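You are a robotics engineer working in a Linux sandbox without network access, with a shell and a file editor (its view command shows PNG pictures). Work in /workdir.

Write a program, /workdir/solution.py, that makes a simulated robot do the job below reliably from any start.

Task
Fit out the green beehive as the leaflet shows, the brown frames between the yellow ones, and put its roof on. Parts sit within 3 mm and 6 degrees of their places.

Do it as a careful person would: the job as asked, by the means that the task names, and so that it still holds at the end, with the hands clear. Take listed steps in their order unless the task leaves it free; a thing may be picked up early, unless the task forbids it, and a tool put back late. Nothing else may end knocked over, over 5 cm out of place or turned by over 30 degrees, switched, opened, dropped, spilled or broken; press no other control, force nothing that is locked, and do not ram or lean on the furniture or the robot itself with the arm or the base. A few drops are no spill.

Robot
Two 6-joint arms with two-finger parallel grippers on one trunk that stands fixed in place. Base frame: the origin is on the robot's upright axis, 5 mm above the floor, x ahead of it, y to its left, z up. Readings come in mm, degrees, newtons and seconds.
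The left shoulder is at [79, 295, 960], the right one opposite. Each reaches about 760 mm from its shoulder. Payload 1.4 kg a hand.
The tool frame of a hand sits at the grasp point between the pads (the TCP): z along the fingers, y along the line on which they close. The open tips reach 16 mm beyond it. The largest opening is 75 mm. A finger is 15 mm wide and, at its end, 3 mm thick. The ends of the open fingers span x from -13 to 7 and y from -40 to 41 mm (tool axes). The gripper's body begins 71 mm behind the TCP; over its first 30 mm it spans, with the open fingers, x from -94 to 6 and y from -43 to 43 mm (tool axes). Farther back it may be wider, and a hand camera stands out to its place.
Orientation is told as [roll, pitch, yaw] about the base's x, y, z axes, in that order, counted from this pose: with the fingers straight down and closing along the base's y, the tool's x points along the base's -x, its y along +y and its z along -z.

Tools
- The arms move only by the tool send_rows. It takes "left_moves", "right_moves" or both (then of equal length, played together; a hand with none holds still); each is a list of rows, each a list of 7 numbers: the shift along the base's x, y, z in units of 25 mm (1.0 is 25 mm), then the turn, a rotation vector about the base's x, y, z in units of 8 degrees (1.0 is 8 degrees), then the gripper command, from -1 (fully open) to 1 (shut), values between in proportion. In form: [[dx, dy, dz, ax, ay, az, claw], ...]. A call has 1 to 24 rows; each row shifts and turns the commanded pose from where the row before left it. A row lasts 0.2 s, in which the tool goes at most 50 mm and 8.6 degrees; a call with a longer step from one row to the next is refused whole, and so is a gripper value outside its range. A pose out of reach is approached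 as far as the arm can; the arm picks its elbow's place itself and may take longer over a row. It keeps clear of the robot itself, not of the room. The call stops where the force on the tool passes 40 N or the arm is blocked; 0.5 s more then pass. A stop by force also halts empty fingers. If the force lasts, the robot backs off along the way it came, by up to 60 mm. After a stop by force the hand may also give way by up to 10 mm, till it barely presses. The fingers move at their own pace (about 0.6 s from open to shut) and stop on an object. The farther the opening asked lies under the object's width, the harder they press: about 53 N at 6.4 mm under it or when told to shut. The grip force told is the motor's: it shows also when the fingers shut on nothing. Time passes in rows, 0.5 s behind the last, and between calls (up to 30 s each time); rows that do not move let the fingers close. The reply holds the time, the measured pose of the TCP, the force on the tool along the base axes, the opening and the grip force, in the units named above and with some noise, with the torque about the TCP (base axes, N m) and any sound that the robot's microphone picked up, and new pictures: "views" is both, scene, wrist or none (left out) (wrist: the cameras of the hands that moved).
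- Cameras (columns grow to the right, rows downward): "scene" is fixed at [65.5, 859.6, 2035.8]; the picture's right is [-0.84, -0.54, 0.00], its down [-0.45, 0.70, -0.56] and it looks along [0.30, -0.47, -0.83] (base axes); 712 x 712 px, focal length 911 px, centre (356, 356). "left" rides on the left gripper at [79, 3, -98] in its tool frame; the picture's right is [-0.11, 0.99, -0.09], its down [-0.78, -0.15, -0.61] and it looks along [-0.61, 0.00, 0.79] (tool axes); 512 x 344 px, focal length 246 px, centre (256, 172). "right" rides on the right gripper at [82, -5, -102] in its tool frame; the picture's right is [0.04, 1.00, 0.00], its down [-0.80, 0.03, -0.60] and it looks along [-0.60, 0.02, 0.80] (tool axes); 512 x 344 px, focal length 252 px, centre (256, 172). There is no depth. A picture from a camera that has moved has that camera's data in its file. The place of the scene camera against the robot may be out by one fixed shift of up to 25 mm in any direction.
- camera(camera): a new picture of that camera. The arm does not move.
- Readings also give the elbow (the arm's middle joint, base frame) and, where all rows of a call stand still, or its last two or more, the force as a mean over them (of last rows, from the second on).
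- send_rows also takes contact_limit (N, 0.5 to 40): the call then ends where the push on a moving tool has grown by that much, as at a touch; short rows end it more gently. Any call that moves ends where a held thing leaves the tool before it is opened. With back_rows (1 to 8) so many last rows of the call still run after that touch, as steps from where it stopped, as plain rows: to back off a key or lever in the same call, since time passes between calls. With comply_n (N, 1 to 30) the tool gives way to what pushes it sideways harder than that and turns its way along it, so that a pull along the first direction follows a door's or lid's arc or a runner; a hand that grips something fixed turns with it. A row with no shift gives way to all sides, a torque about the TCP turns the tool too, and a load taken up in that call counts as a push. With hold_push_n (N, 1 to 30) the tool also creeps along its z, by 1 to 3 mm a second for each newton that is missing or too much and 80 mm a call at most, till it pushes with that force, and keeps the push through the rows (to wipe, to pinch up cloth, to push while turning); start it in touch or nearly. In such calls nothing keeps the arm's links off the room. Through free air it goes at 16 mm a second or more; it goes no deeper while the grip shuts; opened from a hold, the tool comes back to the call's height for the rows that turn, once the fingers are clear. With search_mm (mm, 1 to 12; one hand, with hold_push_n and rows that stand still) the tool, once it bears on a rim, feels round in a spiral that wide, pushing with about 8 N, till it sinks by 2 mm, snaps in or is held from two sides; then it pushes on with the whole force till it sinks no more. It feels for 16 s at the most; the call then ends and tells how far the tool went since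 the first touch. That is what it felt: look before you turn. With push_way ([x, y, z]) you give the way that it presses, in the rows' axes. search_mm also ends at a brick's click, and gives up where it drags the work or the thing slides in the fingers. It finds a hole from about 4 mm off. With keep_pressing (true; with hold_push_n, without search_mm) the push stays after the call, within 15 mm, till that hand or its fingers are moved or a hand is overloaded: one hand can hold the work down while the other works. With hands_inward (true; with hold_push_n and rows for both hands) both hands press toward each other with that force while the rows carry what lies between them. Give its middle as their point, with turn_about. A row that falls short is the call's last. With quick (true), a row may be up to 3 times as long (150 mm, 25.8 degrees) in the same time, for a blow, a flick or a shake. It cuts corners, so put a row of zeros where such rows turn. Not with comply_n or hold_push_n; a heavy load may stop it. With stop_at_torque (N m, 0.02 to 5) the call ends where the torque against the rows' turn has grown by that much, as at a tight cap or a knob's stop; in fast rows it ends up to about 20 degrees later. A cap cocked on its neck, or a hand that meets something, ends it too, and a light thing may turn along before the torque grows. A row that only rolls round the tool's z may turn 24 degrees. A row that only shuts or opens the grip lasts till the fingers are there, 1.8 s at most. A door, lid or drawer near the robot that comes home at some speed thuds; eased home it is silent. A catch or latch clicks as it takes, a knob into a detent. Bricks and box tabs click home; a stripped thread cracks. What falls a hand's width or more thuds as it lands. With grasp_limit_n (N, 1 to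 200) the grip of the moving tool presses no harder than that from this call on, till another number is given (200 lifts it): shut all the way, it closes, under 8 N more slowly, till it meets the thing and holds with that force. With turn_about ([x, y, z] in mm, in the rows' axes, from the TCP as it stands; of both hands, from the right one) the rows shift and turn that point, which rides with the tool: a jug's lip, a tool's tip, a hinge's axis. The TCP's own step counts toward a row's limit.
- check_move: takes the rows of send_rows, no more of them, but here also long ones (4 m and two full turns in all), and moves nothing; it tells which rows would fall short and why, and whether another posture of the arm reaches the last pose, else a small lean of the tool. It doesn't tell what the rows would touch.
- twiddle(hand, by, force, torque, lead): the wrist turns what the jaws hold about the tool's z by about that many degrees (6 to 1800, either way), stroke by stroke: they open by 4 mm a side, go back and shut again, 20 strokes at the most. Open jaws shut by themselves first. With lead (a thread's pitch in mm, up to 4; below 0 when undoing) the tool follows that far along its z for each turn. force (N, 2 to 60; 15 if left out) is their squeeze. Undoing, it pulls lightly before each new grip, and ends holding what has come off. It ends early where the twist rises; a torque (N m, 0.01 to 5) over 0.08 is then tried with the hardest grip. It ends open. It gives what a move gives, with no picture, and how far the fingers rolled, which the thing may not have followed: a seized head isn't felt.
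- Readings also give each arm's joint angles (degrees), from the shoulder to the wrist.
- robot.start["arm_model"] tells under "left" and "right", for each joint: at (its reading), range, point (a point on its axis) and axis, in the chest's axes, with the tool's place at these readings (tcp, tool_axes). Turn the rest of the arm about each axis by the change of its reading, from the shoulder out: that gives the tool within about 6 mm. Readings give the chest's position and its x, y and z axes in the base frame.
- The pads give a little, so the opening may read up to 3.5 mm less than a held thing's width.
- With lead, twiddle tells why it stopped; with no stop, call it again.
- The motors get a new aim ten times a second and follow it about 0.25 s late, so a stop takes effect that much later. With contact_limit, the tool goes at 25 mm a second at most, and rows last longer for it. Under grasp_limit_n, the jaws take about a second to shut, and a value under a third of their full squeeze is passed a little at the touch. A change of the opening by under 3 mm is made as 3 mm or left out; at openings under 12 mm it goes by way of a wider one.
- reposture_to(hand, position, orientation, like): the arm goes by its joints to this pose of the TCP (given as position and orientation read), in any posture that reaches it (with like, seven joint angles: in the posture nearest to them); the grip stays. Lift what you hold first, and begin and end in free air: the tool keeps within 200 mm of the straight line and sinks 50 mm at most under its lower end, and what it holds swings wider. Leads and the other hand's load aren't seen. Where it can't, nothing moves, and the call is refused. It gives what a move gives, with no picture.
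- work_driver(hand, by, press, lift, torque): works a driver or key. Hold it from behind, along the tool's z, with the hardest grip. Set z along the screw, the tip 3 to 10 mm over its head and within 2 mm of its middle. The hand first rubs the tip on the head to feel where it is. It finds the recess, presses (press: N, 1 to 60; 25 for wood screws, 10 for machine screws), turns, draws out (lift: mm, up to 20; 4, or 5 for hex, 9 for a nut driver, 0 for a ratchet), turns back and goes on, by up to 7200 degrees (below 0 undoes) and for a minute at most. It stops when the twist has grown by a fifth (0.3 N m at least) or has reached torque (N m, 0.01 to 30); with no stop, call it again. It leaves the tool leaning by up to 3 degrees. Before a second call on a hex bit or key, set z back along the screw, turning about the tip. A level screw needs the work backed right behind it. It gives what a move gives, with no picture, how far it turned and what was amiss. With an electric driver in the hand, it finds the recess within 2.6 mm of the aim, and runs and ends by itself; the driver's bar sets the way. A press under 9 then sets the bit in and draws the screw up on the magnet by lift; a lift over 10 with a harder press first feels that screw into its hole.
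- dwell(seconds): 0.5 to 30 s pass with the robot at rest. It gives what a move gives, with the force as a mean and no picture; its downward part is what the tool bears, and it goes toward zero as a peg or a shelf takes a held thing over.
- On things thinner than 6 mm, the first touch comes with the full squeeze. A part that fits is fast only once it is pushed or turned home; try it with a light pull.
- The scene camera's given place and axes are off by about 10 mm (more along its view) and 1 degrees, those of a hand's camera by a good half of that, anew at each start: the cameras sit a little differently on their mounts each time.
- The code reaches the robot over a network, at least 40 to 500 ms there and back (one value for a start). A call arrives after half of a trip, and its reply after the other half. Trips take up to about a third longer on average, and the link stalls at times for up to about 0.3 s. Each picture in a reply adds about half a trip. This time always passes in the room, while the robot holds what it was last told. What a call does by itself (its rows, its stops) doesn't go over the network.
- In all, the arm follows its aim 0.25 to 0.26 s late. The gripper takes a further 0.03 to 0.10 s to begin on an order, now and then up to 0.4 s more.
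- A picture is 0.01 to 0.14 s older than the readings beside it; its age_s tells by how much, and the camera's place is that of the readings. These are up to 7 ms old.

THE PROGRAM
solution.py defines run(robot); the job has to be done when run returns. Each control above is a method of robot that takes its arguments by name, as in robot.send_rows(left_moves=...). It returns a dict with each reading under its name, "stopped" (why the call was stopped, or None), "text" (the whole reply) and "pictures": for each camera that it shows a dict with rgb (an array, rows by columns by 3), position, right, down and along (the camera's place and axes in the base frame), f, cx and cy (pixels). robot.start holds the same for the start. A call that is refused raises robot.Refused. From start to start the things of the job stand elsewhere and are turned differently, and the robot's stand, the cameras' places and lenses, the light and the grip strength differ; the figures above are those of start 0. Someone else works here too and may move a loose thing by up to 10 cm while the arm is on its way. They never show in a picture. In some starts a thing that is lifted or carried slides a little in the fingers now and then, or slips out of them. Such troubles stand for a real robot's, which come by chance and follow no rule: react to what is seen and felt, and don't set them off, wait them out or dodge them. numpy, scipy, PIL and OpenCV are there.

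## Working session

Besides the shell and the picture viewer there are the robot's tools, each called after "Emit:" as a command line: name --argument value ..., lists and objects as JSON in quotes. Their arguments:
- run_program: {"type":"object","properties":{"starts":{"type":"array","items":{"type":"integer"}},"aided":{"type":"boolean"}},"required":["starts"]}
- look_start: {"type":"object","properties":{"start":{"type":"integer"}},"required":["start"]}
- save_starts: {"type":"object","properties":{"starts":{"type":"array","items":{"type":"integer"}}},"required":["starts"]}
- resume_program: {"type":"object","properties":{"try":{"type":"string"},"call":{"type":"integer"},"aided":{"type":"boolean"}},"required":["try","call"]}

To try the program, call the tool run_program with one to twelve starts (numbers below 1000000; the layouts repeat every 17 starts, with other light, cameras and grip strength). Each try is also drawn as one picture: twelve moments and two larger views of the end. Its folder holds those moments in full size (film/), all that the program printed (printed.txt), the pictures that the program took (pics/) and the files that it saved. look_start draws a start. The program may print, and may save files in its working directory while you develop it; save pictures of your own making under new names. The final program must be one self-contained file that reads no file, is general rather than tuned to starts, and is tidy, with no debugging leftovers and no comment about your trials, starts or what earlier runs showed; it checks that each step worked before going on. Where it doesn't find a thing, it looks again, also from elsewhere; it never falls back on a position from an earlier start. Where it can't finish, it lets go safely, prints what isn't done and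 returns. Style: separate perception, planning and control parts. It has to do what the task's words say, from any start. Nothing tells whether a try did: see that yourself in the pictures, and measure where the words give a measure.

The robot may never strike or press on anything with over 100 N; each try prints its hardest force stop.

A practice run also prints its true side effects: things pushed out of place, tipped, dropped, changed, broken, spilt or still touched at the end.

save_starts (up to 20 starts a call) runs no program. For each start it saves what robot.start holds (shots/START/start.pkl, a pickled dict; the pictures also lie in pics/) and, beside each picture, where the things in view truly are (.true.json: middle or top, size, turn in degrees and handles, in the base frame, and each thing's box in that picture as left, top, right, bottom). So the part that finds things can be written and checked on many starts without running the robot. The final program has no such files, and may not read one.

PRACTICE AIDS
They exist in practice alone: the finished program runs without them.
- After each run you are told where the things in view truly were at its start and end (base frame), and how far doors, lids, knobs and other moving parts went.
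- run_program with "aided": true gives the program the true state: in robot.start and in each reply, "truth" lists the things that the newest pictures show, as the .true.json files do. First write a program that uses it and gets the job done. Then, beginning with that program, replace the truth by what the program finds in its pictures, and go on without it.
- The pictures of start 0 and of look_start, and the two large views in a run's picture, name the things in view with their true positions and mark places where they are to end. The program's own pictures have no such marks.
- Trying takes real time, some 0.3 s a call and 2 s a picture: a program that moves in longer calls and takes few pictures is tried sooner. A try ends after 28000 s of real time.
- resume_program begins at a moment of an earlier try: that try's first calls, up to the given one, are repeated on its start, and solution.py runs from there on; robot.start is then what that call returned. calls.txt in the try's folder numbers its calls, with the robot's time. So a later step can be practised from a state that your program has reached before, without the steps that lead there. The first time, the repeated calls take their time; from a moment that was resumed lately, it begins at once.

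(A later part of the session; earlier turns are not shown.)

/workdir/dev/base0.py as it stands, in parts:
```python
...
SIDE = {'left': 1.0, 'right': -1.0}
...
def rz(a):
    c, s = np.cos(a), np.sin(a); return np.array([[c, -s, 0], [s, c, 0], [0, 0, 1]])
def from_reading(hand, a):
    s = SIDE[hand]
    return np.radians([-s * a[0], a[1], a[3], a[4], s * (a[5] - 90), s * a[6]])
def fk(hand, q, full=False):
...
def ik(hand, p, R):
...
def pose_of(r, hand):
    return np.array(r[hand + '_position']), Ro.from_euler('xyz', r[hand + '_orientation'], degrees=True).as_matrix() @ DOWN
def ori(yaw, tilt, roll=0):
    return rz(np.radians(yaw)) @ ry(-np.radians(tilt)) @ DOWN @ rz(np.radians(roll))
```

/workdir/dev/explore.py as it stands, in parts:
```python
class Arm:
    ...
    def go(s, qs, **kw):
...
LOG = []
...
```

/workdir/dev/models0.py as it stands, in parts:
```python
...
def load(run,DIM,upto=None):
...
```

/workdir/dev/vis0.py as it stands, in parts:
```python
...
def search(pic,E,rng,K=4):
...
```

Emit:
run_program --starts '[0]' --aided true

```text
start 0: the program ran to its end; ended at 208 s after 131 calls; force stops 0; side effects: none; picture: runs/007_start0/film.png
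truly, at the start (base frame, mm): hive box middle [517.0, 131.0, 809.0], turned -81.0 degrees; honey frame middle [744.0, -174.0, 810.0], turned -49.0 degrees; brood frame middle [667.0, -84.0, 810.0], turned 131.0 degrees; brood frame middle [693.0, -114.0, 810.0], turned -49.0 degrees; honey frame middle [770.0, -204.0, 810.0], turned -49.0 degrees; queen excluder middle [719.0, -144.0, 805.0], turned 131.0 degrees; syrup feeder middle [315.0, 261.0, 778.0], turned -166.0 degrees; cork float middle [387.0, 362.0, 774.0], turned -70.0 degrees; crown board middle [502.0, -210.0, 748.0], turned -85.0 degrees; cell plug middle [358.0, 66.0, 748.0], turned -65.0 degrees; feed bung middle [371.0, 12.0, 748.0], turned -106.0 degrees; hive roof middle [384.0, 508.0, 767.0], turned 0.0 degrees; entrance slide middle [567.0, 350.0, 772.0], turned -8.0 degrees; vent slide middle [511.0, 360.0, 772.0], turned 152.0 degrees; landing board middle [340.0, 141.0, 746.0], turned -91.0 degrees; slide holder middle [538.0, 360.0, 750.0], turned -8.0 degrees
truly, at the end (base frame, mm): hive box middle [517.0, 131.0, 809.0], turned -81.0 degrees; honey frame middle [744.0, -174.0, 810.0], turned -49.0 degrees; brood frame middle [667.0, -84.0, 810.0], turned 131.0 degrees; brood frame middle [693.0, -114.0, 810.0], turned -49.0 degrees; honey frame middle [770.0, -204.0, 810.0], turned -49.0 degrees; queen excluder middle [719.0, -144.0, 805.0], turned 131.0 degrees; syrup feeder middle [315.0, 261.0, 778.0], turned -166.0 degrees; cork float middle [387.0, 362.0, 774.0], turned -70.0 degrees; crown board middle [502.0, -210.0, 748.0], turned -85.0 degrees; cell plug middle [358.0, 66.0, 748.0], turned -65.0 degrees; feed bung middle [371.0, 12.0, 748.0], turned -106.0 degrees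; hive roof middle [384.0, 508.0, 767.0], turned 0.0 degrees; entrance slide middle [567.0, 350.0, 772.0], turned -8.0 degrees; vent slide middle [511.0, 360.0, 772.0], turned 152.0 degrees; landing board middle [340.0, 141.0, 746.0], turned -91.0 degrees; frame rest middle [719.0, -144.0, 795.0], turned -49.0 degrees
```

```bash
cd /workdir; cat > tmp/e1a.py <<'E'
import sys; sys.path.insert(0,'/workdir/dev')
from base0 import *
L=pickle.load(open('runs/007_start0/log.pkl','rb'))
for i,e in enumerate(L):
    r=e['read']
    if 'cmd' not in e: print(e['tag'],r['right_position']); continue
    if e['tag']=='ramp' and i>68: continue
    pc=fk('right',e['cmd'])[0]
    print(e['tag'][:9].ljust(9),r['time'],np.degrees(e['q']-e['cmd']),np.round(r['right_position']-pc,1),r.get('right_mean force',r['right_force']),r['right_position'] if i>100 else '')
print(L[-3]['read']['text'])
E
python tmp/e1a.py
```

```text
plain     2.8 [-0.17 -0.69 -0.09  0.88 -0.59 -0.1 ] [-4.3 -2.3  4. ] [-0.7, 0.4, -0.6] 
wait      4.3 [-0.17 -0.69 -0.09  0.88 -0.59 -0.2 ] [-4.3 -2.4  4.1] [-1.21, 0.12, -0.41] 
dither1.6 8.5 [-0.05  0.33 -0.04 -0.06  0.02  0.03] [ 0.6 -0.4 -2.1] [0.7, -0.1, 0.0] 
dither2.5 13.8 [-0.21  0.    0.21  0.12 -0.    0.07] [-1.5 -0.8 -1.9] [-0.4, -0.3, 0.0] 
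plain     14.6 [-0.23  0.17 -0.43  0.52 -0.36 -0.26] [-0.7 -2.   0.7] [2.6, -1.4, 2.5] 
wait      16.1 [-0.23  0.17 -0.33  0.42 -0.36 -0.26] [-0.7 -2.   0.1] [0.92, -0.2, 0.81] 
dither1.6 20.5 [-0.21  0.27 -0.22  0.07 -0.    0.2 ] [ 0.4 -1.3 -0.7] [-0.4, -0.2, -1.1] 
dither2.5 25.9 [ 0.09  0.04  0.23 -0.17 -0.05 -0.07] [ 0.4  0.4 -1.3] [0.1, 0.0, 0.5] 
plain     27.0 [ 0.01  1.06 -0.81  0.56  0.78  0.55] [ 2.   1.8 -2.3] [1.9, -0.8, 2.2] 
wait      28.4 [ 0.01  1.06 -0.71  0.56  0.78  0.55] [ 1.8  1.6 -2.6] [1.7, -0.22, 1.25] 
dither1.6 32.7 [ 0.05  0.45 -0.35 -0.12 -0.1   0.04] [ 2.  -0.4 -0.9] [0.3, 0.2, 0.3] 
dither2.5 37.9 [-0.19  0.19  0.13  0.15  0.01 -0.07] [-1.4 -0.7 -2.6] [0.3, 0.1, -1.3] 
ramp      38.8 [ 0.23  0.72  0.58 -0.66  0.37 -0.43] [ 1.5  2.4 -6.7] [0.8, 0.8, -0.9] 
ramp      39.6 [-0.02  0.42  0.33 -0.66  0.22 -0.33] [ 1.9  0.4 -3.9] [-1.0, 0.4, -0.8] 
ramp      40.4 [ 0.03  0.12  0.18 -0.76 -0.13 -0.23] [ 2.8 -0.4 -0.7] [2.1, -0.1, 1.4] 
ramp      41.3 [-0.12 -0.08 -0.07 -0.06 -0.28 -0.13] [ 0.5 -1.6  1.1] [-0.2, 0.0, -0.2] 
ramp      42.1 [-0.17 -0.38 -0.32 -0.26 -0.33 -0.33] [ 1.9 -1.9  4.2] [0.5, -0.8, 0.3] 
ramp      43.0 [-0.32 -0.48 -0.57 -0.36 -0.28 -0.13] [ 2.9 -2.9  5.7] [-0.5, 0.6, 1.5] 
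ramp      43.8 [-0.17 -0.08 -0.32 -0.06 -0.13  0.07] [ 1.2 -1.6  2.2] [-0.7, -0.5, 0.2] 
ramp      44.6 [-0.12  0.22 -0.07  0.24  0.12  0.27] [-0.4 -0.4 -1. ] [-1.6, 0.9, -0.9] 
ramp      45.6 [ 0.13  0.52  0.08  0.34 -0.03  0.07] [-1.1  1.1 -3.7] [1.5, -0.1, 0.2] 
ramp      46.4 [-0.02  0.82  0.23  0.64  0.32  0.37] [-2.5  1.4 -7. ] [-1.4, 0.4, -1.1] 
ramp      47.3 [0.13 1.02 0.48 0.44 0.27 0.27] [-2.3  1.7 -8.9] [-0.2, -0.5, -2.0] 
ramp      48.1 [0.28 1.12 0.33 0.64 0.12 0.17] [-2.3  2.6 -9.2] [1.2, 0.0, -0.7] 
ramp      49.0 [0.13 0.62 0.58 0.34 0.37 0.27] [-2.5  2.4 -7.3] [0.7, 0.0, -0.3] 
ramp      49.8 [-0.02  0.82  0.53  0.64  0.72  0.37] [-3.2  2.1 -8.8] [-0.9, 0.2, 0.4] 
ramp      50.6 [0.13 0.92 0.28 0.84 0.57 0.47] [-2.7  2.6 -8.5] [-0.2, 0.2, -1.6] 
ramp      51.5 [0.18 0.82 0.43 0.64 0.42 0.47] [-2.5  2.  -8.2] [0.7, 0.2, -0.2] 
ramp      52.3 [0.13 0.52 0.08 0.44 0.27 0.27] [-1.2  1.3 -4.2] [-0.6, -0.1, -0.5] 
ramp      53.2 [-0.02  0.22 -0.17  0.24 -0.08  0.07] [-0.2  0.  -0.7] [-0.2, -0.7, 0.5] 
ramp      54.0 [-0.17 -0.08 -0.42 -0.06 -0.03  0.07] [ 1.3 -1.2  2.7] [1.8, -0.5, 1.0] 
ramp      54.9 [-0.12 -0.38 -0.67 -0.26 -0.18 -0.13] [ 2.6 -1.9  5.8] [-0.4, -0.8, -0.1] 
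ramp      55.7 [-0.27 -0.48 -0.72 -0.26 -0.43 -0.33] [ 2.8 -2.9  6.9] [0.4, 0.1, 0.1] 
ramp      56.5 [-0.22 -0.58 -0.37 -0.36 -0.58 -0.33] [ 1.9 -3.   5.5] [0.0, 0.0, 1.0] 
ramp      57.4 [-0.27 -0.58 -0.52 -0.46 -0.33 -0.23] [ 2.9 -3.1  6.8] [0.5, -0.8, 0.6] 
plain     61.1 [-0.36  0.91 -0.83  0.78  0.48  0.52] [ 1.2 -3.  -4.5] [4.0, -0.4, 1.6] 
wait      62.5 [-0.36  1.01 -0.83  0.88  0.48  0.52] [ 1.  -2.8 -5.1] [2.06, -0.26, 0.29] 
dither1.6 66.8 [-0.04  0.29  0.13 -0.05  0.09  0.09] [ 0.2 -0.2 -3.4] [0.5, 1.0, 0.2] 
dither2.5 72.0 [-0.16  0.06  0.08 -0.19  0.02 -0.1 ] [ 0.1 -1.4 -1.1] [-2.6, 0.4, -1.2] 
plain     73.0 [ 0.14  0.07 -0.59 -0.59  0.42  0.63] [4.  2.2 4.9] [0.6, -0.3, 1.0] 
wait      74.5 [ 0.14  0.07 -0.59 -0.59  0.42  0.63] [3.9 2.2 5. ] [1.06, -0.04, 0.37] 
dither1.6 78.7 [-0.06  0.63 -0.09  0.02  0.13  0.14] [ 0.5  0.  -4.9] [1.2, 0.5, 0.3] 
dither2.5 84.2 [-0.17  0.19 -0.16  0.15 -0.14 -0.02] [ 0.2 -1.7 -1.4] [0.5, -0.1, 0.3] 
plain     85.0 [-0.26  0.82 -0.89  0.49 -0.29  0.55] [ 2.6 -4.  -3. ] [4.4, -0.5, 1.0] 
wait      86.4 [-0.16  0.92 -0.49  0.39 -0.39  0.25] [ 1.4 -2.6 -6.3] [2.58, -0.25, 0.69] 
dither1.6 90.9 [-0.01  0.81 -0.31  0.08  0.05  0.  ] [ 1.7 -0.2 -6.3] [1.1, 0.6, -0.5] 
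dither2.5 96.3 [-0.24  0.11  0.05 -0.21  0.13 -0.01] [ 0.7 -1.6 -0.9] [0.0, 0.5, 0.0] 
ramp      97.2 [-0.35  1.26  0.84  0.25 -0.27 -0.12] [ -3.1  -3.8 -18.3] [-0.9, -0.8, -2.4] 
ramp      98.0 [-0.4   0.96  0.09  0.35 -0.32 -0.32] [ -1.   -4.9 -10.3] [-1.2, 0.2, -0.8] 
ramp      98.8 [-0.45  0.66 -0.16 -0.05 -0.27 -0.12] [ 1.  -5.4 -4.9] [2.6, -0.9, -0.2] 
ramp      99.7 [-0.4   0.36 -0.11 -0.35 -0.42 -0.22] [ 1.9 -5.1 -1.6] [-0.9, -0.2, 0.1] 
ramp      100.5 [-0.35  0.06 -0.36 -0.45 -0.27 -0.42] [ 2.8 -4.   3.3] [-0.6, 0.0, -0.8] 
ramp      101.4 [-0.3  -0.24 -0.41 -0.45 -0.62 -0.22] [ 3.1 -4.8  5.8] [-0.7, -0.1, 0.4] 
ramp      102.4 [-0.25  0.06 -0.16  0.15 -0.27 -0.02] [ 0.2 -3.  -0.2] [-2.5, 0.2, 0.2] 
ramp      103.3 [-0.1   0.36  0.09  0.45 -0.12  0.08] [-1.5 -0.9 -5.2] [-1.0, 0.0, -0.5] 
ramp      104.1 [-0.15  0.56  0.04  0.25  0.13  0.28] [-0.4 -1.  -6. ] [1.4, 0.0, 1.0] 
ramp      105.1 [-0.1   0.86  0.19  0.15  0.38  0.28] [ -0.9   0.  -10.3] [-0.3, 1.2, -1.9] 
ramp      105.9 [0.05 1.16 0.34 0.45 0.43 0.28] [ -2.1   1.7 -15.4] [-1.7, -0.1, -1.5] 
ramp      106.7 [0.2  1.26 0.39 0.35 0.38 0.48] [ -1.7   2.9 -15.8] [-0.6, 0.5, -0.6] 
ramp      107.7 [0.15 1.16 0.64 0.15 0.43 0.28] [ -1.8   2.1 -16.6] [-0.3, 0.8, -1.3] 
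ramp      108.5 [0.2  0.96 0.59 0.35 0.38 0.38] [ -2.1   3.1 -14.6] [2.8, -0.7, -0.1] 
ramp      109.4 [0.15 1.36 0.44 0.65 0.63 0.28] [ -2.1   3.4 -17.5] [-0.8, 0.1, 0.1] 
ramp      110.2 [0.2  1.26 0.39 0.55 0.58 0.48] [ -1.8   3.2 -16.3] [-2.4, 0.3, -1.3] 
ramp      111.0 [0.05 0.96 0.14 0.05 0.43 0.18] [ -0.1   1.3 -10.4] [-1.4, 0.2, -0.6] 
ramp      112.1 [-0.1   0.66 -0.11  0.15  0.18  0.08] [ 0.4 -0.4 -6.1] [-3.9, 0.2, -2.1] 
ramp      112.9 [-0.15  0.36 -0.26 -0.15  0.13 -0.02] [ 1.6 -1.2 -0.4] [-0.8, -0.2, -0.7] 
ramp      113.8 [-0.2   0.06 -0.51 -0.05 -0.22 -0.22] [ 2.  -2.3  3.6] [-0.1, -0.3, 0.5] 
ramp      114.6 [-0.25 -0.24 -0.36 -0.35 -0.17 -0.02] [ 2.1 -3.3  6.2] [1.0, 0.2, 1.0] 
ramp      115.5 [-0.4  -0.54 -0.41 -0.35 -0.32 -0.02] [ 2.3 -4.7  9.4] [-0.6, 0.4, -0.1] 
plain     120.8 [-0.24  0.81  0.41 -0.63  0.35 -0.41] [ 1.1 -0.1 -5.5] [0.1, -0.8, -0.3] 
wait      122.2 [-0.14  0.81  0.41 -0.63  0.35 -0.41] [ 1.1  0.4 -5.6] [-0.35, -0.11, -0.96] 
dither1.6 126.5 [-0.08  0.29 -0.04 -0.19  0.09  0.11] [ 0.8 -0.1 -1.2] [-0.5, -0.1, 0.7] 
dither2.5 131.9 [-0.14  0.44 -0.13 -0.04  0.04 -0.03] [ 0.9 -0.7 -1.1] [-1.2, 0.2, -0.1] 
plain     133.0 [ 0.33 -0.4  -0.43  0.39  0.51 -0.46] [1.6 3.  4. ] [1.1, 0.3, 1.5] 
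wait      134.4 [ 0.33 -0.4  -0.43  0.39  0.51 -0.46] [1.5 3.1 4. ] [0.24, 0.22, 0.74] 
dither1.6 138.6 [-0.13  0.04  0.03  0.07  0.07 -0.02] [-0.5 -0.2 -0.4] [-0.8, 1.1, -0.5] 
dither2.5 143.9 [-0.04  0.35 -0.29  0.01 -0.09  0.04] [ 0.9 -1.  -0.4] [-0.9, 0.5, -0.7] 
plain     144.7 [-0.3  -0.36 -0.98  0.58 -0.47  0.34] [ 0.6 -3.3  5.6] [-0.4, -1.4, 1.4] 
wait      146.2 [-0.3  -0.36 -0.98  0.58 -0.47  0.34] [ 0.6 -3.3  5.6] [-0.02, -0.21, 0.88] 
dither1.6 150.6 [ 0.04  0.23 -0.06  0.06 -0.11  0.05] [-0.3 -0.3 -0.8] [-0.5, 0.2, -0.5] 
dither2.5 156.1 [-0.1   0.54 -0.4   0.02  0.17  0.16] [ 1.8 -0.8 -0.9] [-1.3, -0.4, -0.7] 
press     180.5 [-0.27 -0.53 -1.2   1.03  0.2  -0.35] [ 5.4 -0.4  8.3] [0.1, 0.02, 0.77] [471.0, -253.7, 801.3]
press     181.7 [-0.27 -0.52 -1.02  0.95  0.2  -0.35] [ 4.6 -0.4  7.4] [0.0, -0.29, 0.67] [470.2, -253.7, 795.4]
press     183.0 [-0.27 -0.63 -1.02  0.85  0.2  -0.35] [ 5.  -0.1  7.7] [0.04, 0.08, 0.84] [470.6, -253.4, 790.7]
press     184.2 [-0.27 -0.45 -1.19  0.95  0.2  -0.25] [ 5.8 -0.4  7.8] [0.37, 0.3, 0.9] [471.4, -253.7, 785.8]
press     185.5 [-0.27 -0.39 -1.15  0.84  0.2  -0.25] [ 5.9 -0.6  7. ] [0.07, -0.15, 0.81] [471.5, -253.9, 780.0]
press     186.7 [-0.27 -0.54 -0.98  0.82  0.2  -0.25] [ 5.  -0.6  7.4] [0.26, -0.15, 0.57] [470.6, -253.9, 775.4]
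press     188.0 [-0.27 -0.7  -0.89  0.8   0.2  -0.25] [ 5.3 -0.4  7.6] [-0.03, -0.05, 0.91] [470.9, -253.7, 770.6]
press     189.2 [-0.27 -0.48 -0.88  0.86  0.2  -0.25] [ 4.7 -0.7  6.8] [-0.06, -0.06, 0.87] [470.3, -254.0, 764.8]
press     190.4 [-0.27 -0.77 -0.85  0.92  0.2  -0.25] [ 5.3 -0.6  8.3] [-0.23, -0.12, 1.37] [470.9, -253.9, 761.3]
press     191.7 [-0.27 -1.47 -0.99  1.67  0.2  -0.25] [ 5.3 -0.7 12.9] [-1.02, -0.01, 3.97] [470.9, -254.0, 760.9]
press     192.9 [-0.27 -2.08 -1.12  2.4   0.2  -0.25] [ 5.3 -0.3 17.6] [-1.19, -0.53, 6.49] [470.9, -253.6, 760.6]
press     194.2 [-0.27 -2.8  -1.12  3.13  0.2  -0.25] [ 5.2 -0.3 22.1] [-2.45, -0.29, 9.25] [470.8, -253.6, 760.1]
press     195.4 [-0.27 -3.44 -1.2   3.95  0.2  -0.25] [ 5.  -0.6 26.8] [-3.43, -0.23, 12.18] [470.6, -253.9, 759.8]
press     196.7 [-0.27 -3.44 -1.2   3.95  0.2  -0.25] [ 5.  -0.6 26.8] [-3.23, -0.04, 11.98] [470.6, -253.9, 759.8]
press     197.9 [-0.27 -2.08 -1.12  2.4   0.2  -0.25] [ 5.1 -0.6 17.4] [-1.56, 0.31, 11.35] [470.7, -253.9, 760.4]
press     199.1 [-0.27 -0.77 -0.85  0.82  0.2  -0.25] [ 5.3 -0.5  8.1] [-0.53, 0.18, 6.63] [470.9, -253.8, 761.1]
press     200.4 [-0.27  0.5  -0.59 -0.8   0.2  -0.25] [ 5.7 -0.4 -1. ] [1.53, -0.13, 1.56] [471.3, -253.7, 762.0]
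press     201.6 [-0.27  1.21 -0.15 -0.36  0.2  -0.25] [-1.3 -1.4 -7.3] [1.07, -0.33, -1.16] [464.3, -254.7, 765.7]
press     202.8 [-0.27  1.17  0.28 -0.55  0.2  -0.25] [-3.5 -1.5 -9. ] [-0.14, -0.11, -0.9] [462.1, -254.8, 774.0]
limit     205.4 [-0.37 -3.74 -1.4   4.55  0.3  -0.25] [ 4.7 -1.6 28.9] [-1.0, 0.0, 0.4] [470.3, -254.9, 761.9]
after     206.7 [-0.37 -3.74 -1.4   4.55  0.2  -0.25] [ 4.7 -1.6 28.9] [0.28, 0.05, 0.07] [470.3, -254.9, 761.9]
up50 [468.3, -254.6, 801.8]
time: 205.4
left_position: [326.4, 222.4, 1003.0]
left_orientation: [-0.6, -0.3, 0.1]
left_force: [0.4, -0.4, -0.4]
left_torque: [0.0, 0.0, 0.0]
left_finger_gap: 75.0
left_grip_force: 0.1
left_joint angles: [13.7, 10.2, 0.0, 88.1, 81.3, 89.5, 13.8]
left_elbow: [124.9, 284.0, 1220.1]
right_position: [470.3, -254.9, 761.9]
right_orientation: [0.4, -15.5, -0.6]
right_force: [-1.0, 0.0, 0.4]
right_torque: [0.01, 0.01, 0.0]
right_finger_gap: 0.0
right_grip_force: 40.0
right_joint angles: [6.2, 40.6, 0.0, 101.1, 22.8, 91.4, 6.6]
right_elbow: [250.9, -279.1, 1160.1]
right joints allow a turn about the tool's z of: [110.0, -130.0]
chest position: [0.0, 0.1, 960.0]
chest axes: [[1.0, 0.0, 0.0], [0.0, 1.0, 0.0], [0.0, 0.0, 1.0]]
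stopped in row 10 (right hand): the force on the tool changed by as much as was asked; the commanded pose now lies on the row's line, as far along as the tool got
```

```bash
cd /workdir
cat > dev/e2.py <<'E'
def run(robot):
    rng=np.random.default_rng(1); LOG=[]
    h='right'; a=Arm(robot,h); a.claw=1
    def joints(r):
        q=from_reading(h,r[h+'_joint angles']); p,R=pose_of(r,h); P,A,Rs=fk(h,q,True); A=np.array(A); P=np.array(P)
        J=np.vstack([np.eye(6)/.0007,np.cross(A,P[6]-P[:6]).T/.1,A.T/.001]); e=np.r_[np.zeros(6),(p-P[6])/.1,Ro.from_matrix(R@Rs[5].T).as_rotvec()/.001]
        return q+np.linalg.lstsq(J,e,rcond=None)[0]
    def send(qs,still=0,tag='',qt=None,**kw):
        rows=a.rows(qs)+[[0,0,0,0,0,0,a.claw]]*still
        r=robot.send_rows(**{h+'_moves':rows},**kw); a.r=r; q=joints(r)
        LOG.append(dict(tag=tag,cmd=a.q.copy(),qt=qt,q=q,read={k:v for k,v in r.items() if k not in('pictures','truth')})); return q
    lag=np.radians([.27,.8,.6,.6,.45,.4]); bias=np.radians([0,.3,-.15,.1,0,0])
    for p,o in (([440,-350,1000.],ori(0,25)),([620,-300,1000.],ori(10,55))):
        q0=ik(h,np.array(p),o); a.go([q0])
        for name,prof in (('fast.6',[.6,.6,0,0]),('slow1',[1,1,.66,.33,0,0]),('ease2',[2,2,1,.5,.25,.1,0,0]),('step',None)):
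            for k in range(2):
                qt=q0+rng.normal(size=6)*.03; s=rng.choice([-1,1],6); edge=s*lag-bias; q=send([qt],qt=qt,tag='go')
                ed={1:lag-bias,-1:-lag-bias}
                for it in range(6):
                    if prof:
                        q=send([qt+edge-s*(np.radians(d)+2*lag*(i<2)) for i,d in enumerate(prof)],tag=name,qt=qt)
                        edge=edge+(qt-q)*(1 if it==0 else .5)
                    else:
                        e=qt-q; act=np.abs(e)>np.radians([.04,.04,.05,.08,.1,.15])
                        c=np.where(act,qt+np.where(e>0,ed[1],ed[-1]),q-bias); q1=send([c,c],tag=name,qt=qt)
                        for j in np.flatnonzero(act):
                            g=int(np.sign(e[j])); ed[g][j]=c[j]-q1[j]
                        q=q1
    pickle.dump(LOG,open('log.pkl','wb'))
E
cat dev/base0.py dev/explore.py dev/e2.py > solution.py
```

```text
(no output)
```

Emit:
run_program --starts '[3]' --aided true

```text
start 3: the program ran to its end; ended at 182 s after 114 calls; force stops 0; side effects: none; picture: runs/008_start3/film.png
truly, at the start (base frame, mm): hive box middle [561.0, 63.0, 803.0], turned -90.0 degrees; honey frame middle [558.0, -193.0, 805.0], turned 81.0 degrees; brood frame middle [552.0, -231.0, 805.0], turned 81.0 degrees; brood frame middle [534.0, -346.0, 805.0], turned -99.0 degrees; honey frame middle [540.0, -308.0, 805.0], turned -99.0 degrees; queen excluder middle [546.0, -269.0, 799.0], turned 81.0 degrees; syrup feeder middle [419.0, 237.0, 773.0], turned 137.0 degrees; cork float middle [304.0, 218.0, 769.0], turned -167.0 degrees; crown board middle [371.0, -301.0, 744.0], turned -87.0 degrees; cell plug middle [321.0, -6.0, 743.0], turned -85.0 degrees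; feed bung middle [383.0, 23.0, 743.0], turned -98.0 degrees; hive roof middle [431.0, 419.0, 762.0], turned 5.0 degrees; entrance slide middle [525.0, 301.0, 767.0], turned -20.0 degrees; vent slide middle [591.0, 304.0, 767.0], turned -179.0 degrees; landing board middle [314.0, 86.0, 742.0], turned -98.0 degrees; frame rest middle [546.0, -269.0, 790.0], turned -99.0 degrees
truly, at the end (base frame, mm): hive box middle [561.0, 63.0, 803.0], turned -90.0 degrees; honey frame middle [558.0, -193.0, 805.0], turned 81.0 degrees; brood frame middle [552.0, -231.0, 805.0], turned 81.0 degrees; brood frame middle [534.0, -346.0, 805.0], turned -99.0 degrees; honey frame middle [540.0, -308.0, 805.0], turned -99.0 degrees; queen excluder middle [546.0, -269.0, 799.0], turned 81.0 degrees; syrup feeder middle [419.0, 237.0, 773.0], turned 137.0 degrees; cork float middle [304.0, 218.0, 769.0], turned -167.0 degrees; crown board middle [371.0, -301.0, 744.0], turned -87.0 degrees; cell plug middle [321.0, -6.0, 743.0], turned -85.0 degrees; feed bung middle [383.0, 23.0, 743.0], turned -98.0 degrees; hive roof middle [431.0, 419.0, 762.0], turned 5.0 degrees; entrance slide middle [525.0, 301.0, 767.0], turned -20.0 degrees; vent slide middle [591.0, 304.0, 767.0], turned -179.0 degrees; landing board middle [314.0, 86.0, 742.0], turned -98.0 degrees; frame rest middle [546.0, -269.0, 790.0], turned -99.0 degrees
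```

```bash
cd /workdir; cat > tmp/e2a.py <<'E'
import sys,glob; sys.path.insert(0,'/workdir/dev')
from base0 import *
L=pickle.load(open(sorted(glob.glob('runs/*/log.pkl'))[-1],'rb'))
for i,e in enumerate(L):
    r=e['read']
    print(e['tag'][:9].ljust(7),np.degrees(e['q']-e['qt']),np.round(r['right_position']-fk('right',e['qt'])[0],1))
E
python tmp/e2a.py
```

```text
go      [-0.1  -0.67  0.25  0.34 -0.58 -0.38] [-3.1 -1.6  2.5]
fast.6  [ 0.13 -0.28  0.54 -0.45 -0.19  0.03] [-0.5  0.4 -0.7]
fast.6  [-0.15  0.14 -0.57  0.22  0.1   0.15] [ 1.3 -1.   2. ]
fast.6  [ 0.   -0.01 -0.13  0.25  0.04  0.04] [-0.5  0.2  0.5]
fast.6  [ 0.07 -0.15  0.47 -0.25 -0.17 -0.24] [-1.   0.3 -1.4]
fast.6  [-0.27 -0.03  0.06  0.03  0.31  0.33] [-0.5 -1.1 -0.1]
fast.6  [ 0.08  0.   -0.03  0.11 -0.09  0.05] [-0.3  0.3  0. ]
go      [ 0.19  0.9  -0.22 -0.21  0.53  0.33] [ 2.6  2.2 -4.2]
fast.6  [ 0.12 -0.41  0.58 -0.44  0.35 -0.24] [-0.5  2.  -0.1]
fast.6  [-0.09  0.1   0.03 -0.16 -0.17  0.35] [ 0.5 -1.5 -0.6]
fast.6  [-0.3   0.31 -0.26  0.04 -0.08  0.13] [ 0.8 -2.5 -0.6]
fast.6  [ 0.1  -0.23  0.4  -0.05 -0.15 -0.03] [-1.4  0.4 -0.7]
fast.6  [ 0.19  0.   -0.22  0.26 -0.14  0.03] [-0.1  0.9  0.9]
fast.6  [ 0.01 -0.15  0.08 -0.15 -0.25 -0.14] [ 0.2 -0.6  0.7]
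go      [ 0.24  0.29  1.01 -0.93 -0.56 -0.5 ] [ 0.1  0.3 -6.5]
slow1   [ 0.14 -0.32  0.56 -0.25 -0.13 -0.01] [-1.2  0.8 -0.8]
slow1   [-0.02  0.3  -0.3   0.25  0.36  0.09] [ 0.5  0.8 -0.5]
slow1   [ 0.05 -0.26  0.02 -0.04 -0.07 -0.01] [-0.1  0.1  1.5]
slow1   [-0.09 -0.1   0.26  0.06  0.25 -0.02] [-1.2  0.4 -0.8]
slow1   [-0.09  0.14 -0.3   0.16  0.13  0.  ] [ 0.6 -0.3  0.6]
slow1   [-0.03  0.3  -0.22  0.25 -0.07 -0.03] [-0.  -0.4 -1. ]
go      [-0.14 -0.53 -0.49 -0.37  0.7   0.45] [3.3 0.3 6.1]
slow1   [-0.03 -0.06  0.58  0.16  0.2   0.09] [-2.9  0.8 -2.8]
slow1   [ 0.16 -0.3   0.52 -0.56 -0.31 -0.31] [ 0.2  0.3 -0.4]
slow1   [-0.1   0.13 -0.42  0.26  0.16 -0.03] [ 0.6 -0.2  1.1]
slow1   [-0.07 -0.18  0.23 -0.19  0.07 -0.1 ] [-0.2 -0.2  0. ]
slow1   [ 0.2   0.1  -0.28  0.02 -0.01 -0.13] [1.3 1.2 0.8]
slow1   [-0.04  0.03  0.01 -0.1   0.19  0.24] [ 0.5  0.1 -0.2]
go      [0.11 0.37 0.24 0.23 0.37 0.41] [-1.2  1.6 -3.9]
ease2   [ 0.09 -0.2   0.22  0.08 -0.24  0.2 ] [-1.3 -0.1 -0.1]
ease2   [-0.17 -0.36  0.54 -0.22  0.28 -0.01] [-1.4 -0.1 -0.6]
ease2   [ 0.12  0.03 -0.48  0.27 -0.23 -0.29] [0.7 0.2 2.1]
ease2   [-0.   -0.21  0.3  -0.2   0.07 -0.02] [-0.4  0.2 -0.1]
ease2   [-0.05  0.   -0.16  0.11  0.28  0.18] [0.2 0.3 0.7]
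ease2   [-0.1   0.22 -0.18  0.11 -0.04  0.21] [ 0.3 -1.1 -0.5]
go      [-0.24 -0.75  0.4  -0.24 -0.57 -0.33] [-1.4 -2.8  2.7]
ease2   [ 0.06 -0.46  0.42  0.08  0.14 -0.13] [-2.1  1.2  0.6]
ease2   [-0.1  -0.11  0.36 -0.34  0.16  0.15] [-0.  -0.3 -0.8]
ease2   [-0.12  0.14 -0.19 -0.13  0.22  0.09] [ 1.4 -0.4  0.3]
ease2   [ 0.2   0.16  0.02 -0.18 -0.24 -0.04] [ 0.8  0.6 -0.9]
ease2   [-0.04 -0.11  0.16 -0.05 -0.07  0.07] [-0.5 -0.5 -0.1]
ease2   [ 0.1  -0.21  0.1   0.4  -0.05 -0.23] [-2.1  1.   0.4]
go      [-0.36  0.71 -0.44  0.56  1.02  0.44] [-0.   0.3 -2.6]
step    [ 0.04 -0.28  0.36 -0.17  0.33  0.04] [-0.7  1.3 -0.1]
step    [-0.24 -0.2   0.48 -0.04  0.04  0.14] [-2.  -1.3 -1.4]
step    [ 0.12  0.02  0.18 -0.25  0.11  0.15] [ 0.5  0.9 -0.9]
step    [ 0.03  0.04 -0.68  0.19 -0.4   0.17] [ 1.8 -1.3  3.2]
step    [ 0.06 -0.   -0.17 -0.28  0.13  0.06] [1.9 0.5 1.2]
step    [ 0.   -0.12  0.36 -0.15 -0.08  0.06] [-0.9 -0.2 -1.1]
go      [ 0.13 -0.51  0.8  -0.4  -0.43  0.64] [-1.8 -0.5 -0.8]
step    [-0.2  -0.03  0.42 -0.22  0.06  0.05] [-0.8 -1.1 -1.9]
step    [ 0.08  0.02 -0.31  0.15 -0.01  0.05] [0.7 0.4 1.4]
step    [-0.07  0.01  0.05 -0.19 -0.02  0.07] [ 0.5 -0.7 -0.2]
step    [0.01 0.01 0.41 0.27 0.04 0.24] [-2.6  0.5 -2.6]
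step    [-0.19 -0.05  0.12 -0.44  0.06 -0.06] [ 1.2 -1.3  0.1]
step    [-0.06  0.06 -0.15 -0.2   0.08  0.03] [ 1.4 -0.4  0.6]
go      [ 0.31 -0.7   0.41 -0.56  0.12  0.42] [0.  3.  5.3]
fast.6  [-0.06 -0.55  0.39 -0.4   0.12 -0.05] [-0.4 -0.2  3.6]
fast.6  [ 0.09  0.43 -0.39  0.49 -0.18  0.04] [ 0.1  0.3 -2.6]
fast.6  [ 0.11  0.25 -0.13  0.29 -0.19 -0.05] [-0.3  0.5 -2.2]
fast.6  [ 0.16 -0.    0.41  0.   -0.08 -0.15] [-1.5  1.5 -2.9]
fast.6  [-0.24  0.17 -0.61  0.5   0.34  0.03] [ 0.6 -1.4  1.5]
fast.6  [ 0.02  0.12 -0.33  0.01  0.02 -0.05] [1.2 0.2 1.3]
go      [-0.01  0.97  0.46  0.09 -0.76 -0.51] [ -0.2  -1.9 -13. ]
fast.6  [-0.02  0.17  0.25 -0.42 -0.12  0.  ] [ 0.8 -0.6 -2.2]
fast.6  [-0.08  0.02 -0.3   0.64  0.09  0.18] [-1.  -0.6  0.2]
fast.6  [ 0.04  0.01 -0.38  0.14  0.07  0.18] [0.7 0.4 2.3]
fast.6  [-0.07  0.17 -0.33  0.1   0.17  0.1 ] [ 0.9 -0.3  0.6]
fast.6  [ 0.05  0.15 -0.39  0.35  0.16 -0.13] [0.2 1.1 0.5]
fast.6  [ 0.08 -0.2   0.71 -0.56 -0.06 -0.21] [-0.7  0.7 -1.7]
go      [-0.24 -0.68 -0.29  0.29 -0.39  0.34] [-0.1 -3.7  7.5]
slow1   [-0.28 -0.13  0.22 -0.61  0.5   0.36] [ 1.  -1.6  1.5]
slow1   [ 0.09  0.13  0.19 -0.11 -0.1  -0.25] [-0.2  0.7 -2.3]
slow1   [ 0.05 -0.15 -0.29  0.59 -0.08 -0.16] [-0.9  0.4  1.7]
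slow1   [ 0.24 -0.12 -0.09  0.2  -0.3  -0.16] [-0.4  1.6  1.1]
slow1   [-0.    0.01 -0.09 -0.19 -0.08 -0.14] [ 0.9 -0.2  1.1]
slow1   [-0.08  0.12  0.1  -0.01  0.11  0.25] [-0.2 -0.7 -1.8]
go      [ 0.3   1.42 -0.64  0.38  0.59 -0.42] [ 1.6  4.9 -9.5]
slow1   [ 0.12 -0.21  0.07 -0.23 -0.02 -0.02] [0.3 1.1 2.1]
slow1   [ 0.02  0.13  0.67 -0.64 -0.22  0.1 ] [-0.2 -0.5 -4.4]
slow1   [-0.1  -0.27  0.06 -0.06  0.07 -0.01] [-0.2 -0.7  2.2]
slow1   [ 0.06 -0.05 -0.03  0.28 -0.02 -0.12] [-0.9  0.6 -0.2]
slow1   [-0.09 -0.02 -0.04  0.27  0.09 -0.01] [-0.7 -0.6 -0.3]
slow1   [ 0.03  0.09 -0.26  0.15  0.06  0.1 ] [0.5 0.4 0.6]
go      [-0.21 -0.28  0.4   0.19  0.64  0.42] [-2.1 -0.5 -0.7]
ease2   [ 0.05  0.09 -0.37  0.1   0.17  0.03] [1.  1.  1.7]
ease2   [ 0.02  0.04  0.33 -0.18  0.05 -0.1 ] [-0.5  0.4 -2.2]
ease2   [ 0.05  0.25 -0.2   0.09 -0.14  0.02] [ 0.7  0.1 -1.1]
ease2   [-0.06 -0.25  0.39 -0.12  0.24  0.4 ] [-1.  -0.2 -0. ]
ease2   [-0.1  -0.02 -0.2  -0.13  0.22  0.03] [ 1.1 -0.3  2.1]
ease2   [ 0.09  0.12 -0.18  0.3  -0.12 -0.09] [-0.2  0.7 -0.7]
go      [ 0.26  1.32 -1.26 -0.33  0.76  0.22] [ 6.1  4.4 -2. ]
ease2   [-0.02  0.05  0.29  0.02  0.14 -0.26] [-1.   0.5 -2.5]
ease2   [-0.06  0.17 -0.75  0.38  0.05  0.32] [ 1.7 -0.7  2.8]
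ease2   [ 0.01  0.25 -0.38  0.23  0.03  0.14] [ 0.8  0.1 -0.2]
ease2   [ 0.07 -0.09  0.    0.04 -0.03  0.03] [-0.2  0.6  0.7]
ease2   [-0.03 -0.22  0.2  -0.37 -0.13 -0.17] [ 0.3 -0.5  1.6]
ease2   [-0.04  0.24 -0.28  0.24  0.15  0.02] [ 0.4  0.1 -0.8]
go      [ 0.16 -0.44 -0.28  1.65 -0.48 -0.42] [-4.3  0.8  1.2]
step    [-0.01 -0.09 -0.14  0.41  0.1   0.06] [-0.8  0.2  0.7]
step    [ 0.02  0.14 -0.13  0.3   0.03  0.06] [-0.3  0.3 -1.3]
step    [ 0.1   0.07  0.22 -0.75  0.02 -0.04] [ 1.6  1.  -0. ]
step    [-0.01  0.04  0.07  0.22  0.03 -0.03] [-0.8  0.1 -1.6]
step    [ 0.03  0.02 -0.48 -0.05  0.05 -0.05] [1.7 0.4 3.5]
step    [ 0.08  0.11 -0.05 -0.09  0.04 -0.04] [ 0.6  0.9 -0.4]
go      [-0.28  1.33  0.24 -0.29  0.67  0.37] [  1.2  -1.2 -13.4]
step    [-0.08  0.11 -0.14  0.24  0.47  0.25] [-0.2  0.4 -0.6]
step    [ 0.02  0.1  -0.13  0.24  0.05 -0.23] [-0.2  0.6 -0.7]
step    [-0.08  0.12 -0.16  0.2   0.17  0.17] [ 0.1 -0.4 -0.5]
step    [ 0.03 -0.32  0.35 -0.57 -0.33 -0.04] [ 0.3 -0.6  2.2]
step    [ 0.05 -0.27  0.21  0.06  0.04 -0.06] [-1.1  0.8  0.8]
step    [-0.2  -0.02 -0.04  0.04  0.06 -0.03] [-0.1 -1.7  0.4]
```

```bash
cd /workdir
python - <<'E'
import pickle,collections
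import numpy as np
for run in ('005_start2','005_start13','005_start7'):
    C=pickle.load(open(f'runs/{run}/log.pkl','rb'))['checks']
    bad=[c for c in C if 'fall short' in c[3]]
    print(len(C),len(bad))
    for c in bad[:2]: print(c[3][:600])
print(C[0][3])
E
```

```text
78 2
left hand would fall short: row 17, 18, 19, 20, 21, 22, 23, 24 (row 17: the arm would meet the robot's body; short by 10.0 mm and 10.0 degrees; no clear posture reaches the last pose from here; it does with the tool turned by [6.0, -13.0, 4.0] degrees about the base axes)
right hand would fall short: row 20, 21, 22, 23, 24 (row 20: the arm would meet the robot's body; short by 5.0 mm and 5.0 degrees; no clear posture reaches the last pose from here; it does with the tool turned by [-8.0, -4.0, -12.0] degrees about the base axes)
86 3
left hand would fall short: row 3, 4, 5, 6, 7, 8, 9, 10, 11, 12, 13, 14, 15 (row 3: the arm would meet the robot's body; short by 4.0 mm and 6.0 degrees; another posture of the arm reaches the last pose)
left hand would fall short: row 24 (row 24: the arm would meet the robot's body; short by 9.0 mm and 5.0 degrees; no clear posture reaches the last pose from here; it does with the tool turned by [-3.0, 15.0, 1.0] degrees about the base axes)
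86 0
every row is in reach
```

```bash
cd /workdir; cat > dev/e3.py <<'E'
def run(robot):
    rng=np.random.default_rng(1); LOG=[]
    A={h:Arm(robot,h) for h in SIDE}
    for a in A.values(): a.claw=.7; a.go([a.q]*3)
    def check(h,qs,tag):
        a=A[h]; p,R=a.p,a.R; rows=[]
        for q in qs:
            p1,R1=fk(h,q); rows.append([float(v) for v in [*((p1-p)/25),*(np.degrees(Ro.from_matrix(R1@R.T).as_rotvec())/8),a.claw]]); p,R=p1,R1
        t=robot.check_move(**{h+'_moves':rows})['text']
        LOG.append(dict(h=h,qs=np.array(qs),tag=tag,text=t,other=A['left' if h=='right' else 'right'].q))
    n=0
    while n<170:
        h='right'; a=A[h]
        p=np.array([rng.uniform(90,230),rng.uniform(-620,60),rng.uniform(745,1080)]); az=np.degrees(np.arctan2(p[1]+300,p[0]+60))
        o=rz(np.radians(az+rng.normal()*30))@ori(0,rng.uniform(-25,70),rng.uniform(-100,100))
        qs=[ik(h,p+[d,0,0],o) for d in np.arange(19,-1,-1)*12.]
        k=next((i for i,q in enumerate(qs) if q is None),20)
        if k<10: continue
        check(h,[a.q+(qs[0]-a.q)*t for t in (.2,.4,.6,.8)]+qs[:k],'body'); n+=1
    ql=ik('left',np.array([400,0,1060.]),ori(-60,60)); A['left'].go([ql]); A['left'].q=from_reading('left',A['left'].r['left_joint angles']); pl,Rl=pose_of(A['left'].r,'left')
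    n=0
    while n<90:
        h='right'; a=A[h]
        o=ori(rng.uniform(20,130),rng.uniform(20,125),rng.uniform(-110,110))
        tgt=pl+Rl@([0,0,10] if n<50 else [[80,0,-100],[-40,0,-75]][n%2])
        qs=[ik(h,tgt-o[:,2]*d,o) for d in np.arange(19,-1,-1)*(4. if n<50 else 7)]
        if any(q is None for q in qs): continue
        check(h,[a.q+(qs[0]-a.q)*t for t in (.2,.4,.6,.8)]+qs,'arm'); n+=1
    pickle.dump(LOG,open('log.pkl','wb'))
E
cat dev/base0.py dev/explore.py dev/e3.py > solution.py
```

```text
(no output)
```

Emit:
run_program --starts '[3]' --aided true

```text
start 3: the program ran to its end; ended at 26 s after 263 calls; force stops 0; side effects: none; picture: runs/009_start3/film.png
truly, at the start (base frame, mm): hive box middle [561.0, 63.0, 803.0], turned -90.0 degrees; honey frame middle [558.0, -193.0, 805.0], turned 81.0 degrees; brood frame middle [552.0, -231.0, 805.0], turned 81.0 degrees; brood frame middle [534.0, -346.0, 805.0], turned -99.0 degrees; honey frame middle [540.0, -308.0, 805.0], turned -99.0 degrees; queen excluder middle [546.0, -269.0, 799.0], turned 81.0 degrees; syrup feeder middle [419.0, 237.0, 773.0], turned 137.0 degrees; cork float middle [304.0, 218.0, 769.0], turned -167.0 degrees; crown board middle [371.0, -301.0, 744.0], turned -87.0 degrees; cell plug middle [321.0, -6.0, 743.0], turned -85.0 degrees; feed bung middle [383.0, 23.0, 743.0], turned -98.0 degrees; hive roof middle [431.0, 419.0, 762.0], turned 5.0 degrees; entrance slide middle [525.0, 301.0, 767.0], turned -20.0 degrees; vent slide middle [591.0, 304.0, 767.0], turned -179.0 degrees; landing board middle [314.0, 86.0, 742.0], turned -98.0 degrees; frame rest middle [546.0, -269.0, 790.0], turned -99.0 degrees
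truly, at the end (base frame, mm): hive box middle [561.0, 63.0, 803.0], turned -90.0 degrees; honey frame middle [558.0, -193.0, 805.0], turned 81.0 degrees; brood frame middle [552.0, -231.0, 805.0], turned 81.0 degrees; brood frame middle [534.0, -346.0, 805.0], turned -99.0 degrees; honey frame middle [540.0, -308.0, 805.0], turned -99.0 degrees; queen excluder middle [546.0, -269.0, 799.0], turned 81.0 degrees; syrup feeder middle [419.0, 237.0, 773.0], turned 137.0 degrees; cork float middle [304.0, 218.0, 769.0], turned -167.0 degrees; crown board middle [371.0, -301.0, 744.0], turned -87.0 degrees; cell plug middle [321.0, -6.0, 743.0], turned -85.0 degrees; feed bung middle [383.0, 23.0, 743.0], turned -98.0 degrees; hive roof middle [431.0, 419.0, 762.0], turned 5.0 degrees; entrance slide middle [525.0, 301.0, 767.0], turned -20.0 degrees; vent slide middle [591.0, 304.0, 767.0], turned -179.0 degrees; landing board middle [314.0, 86.0, 742.0], turned -98.0 degrees; frame rest middle [546.0, -269.0, 790.0], turned -99.0 degrees
```

```bash
cd /workdir; cat > tmp/e3a.py <<'E'
import sys,glob,re,collections; sys.path.insert(0,'/workdir/dev')
from base0 import *
L=pickle.load(open('runs/009_start3/log.pkl','rb'))
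for e in L:
    m=re.search(r'\(row (\d+): ([^;]*)',e['text']); e['row'],e['why']=(int(m[1]),m[2]) if m else (None,None)
if __name__=='__main__':
    print(collections.Counter((e['tag'],e['why']) for e in L))
    for e in [e for e in L if e['tag']=='arm'][:50]:
        pl,Rl=fk('left',e['other'])
        if e['row']:
            p,R=fk('right',e['qs'][e['row']-1]); print(e['row'],np.round((p+R[:,2]*16-pl)@Rl),np.round(R[:,2]@Rl,1),np.round(R[:,0]@Rl,1),e['why'][-10:])
        else: print('free')
E
python tmp/e3a.py
```

```text
Counter({('body', None): 104, ('arm', None): 76, ('body', "the arm would meet the robot's body"): 66, ('arm', 'the arm would meet the other arm'): 14})
free
free
free
free
free
free
free
free
free
free
free
free
free
free
free
free
free
free
free
free
free
free
free
free
free
free
free
free
free
free
free
free
free
free
free
free
free
free
free
free
free
free
free
free
free
free
free
free
free
free
```

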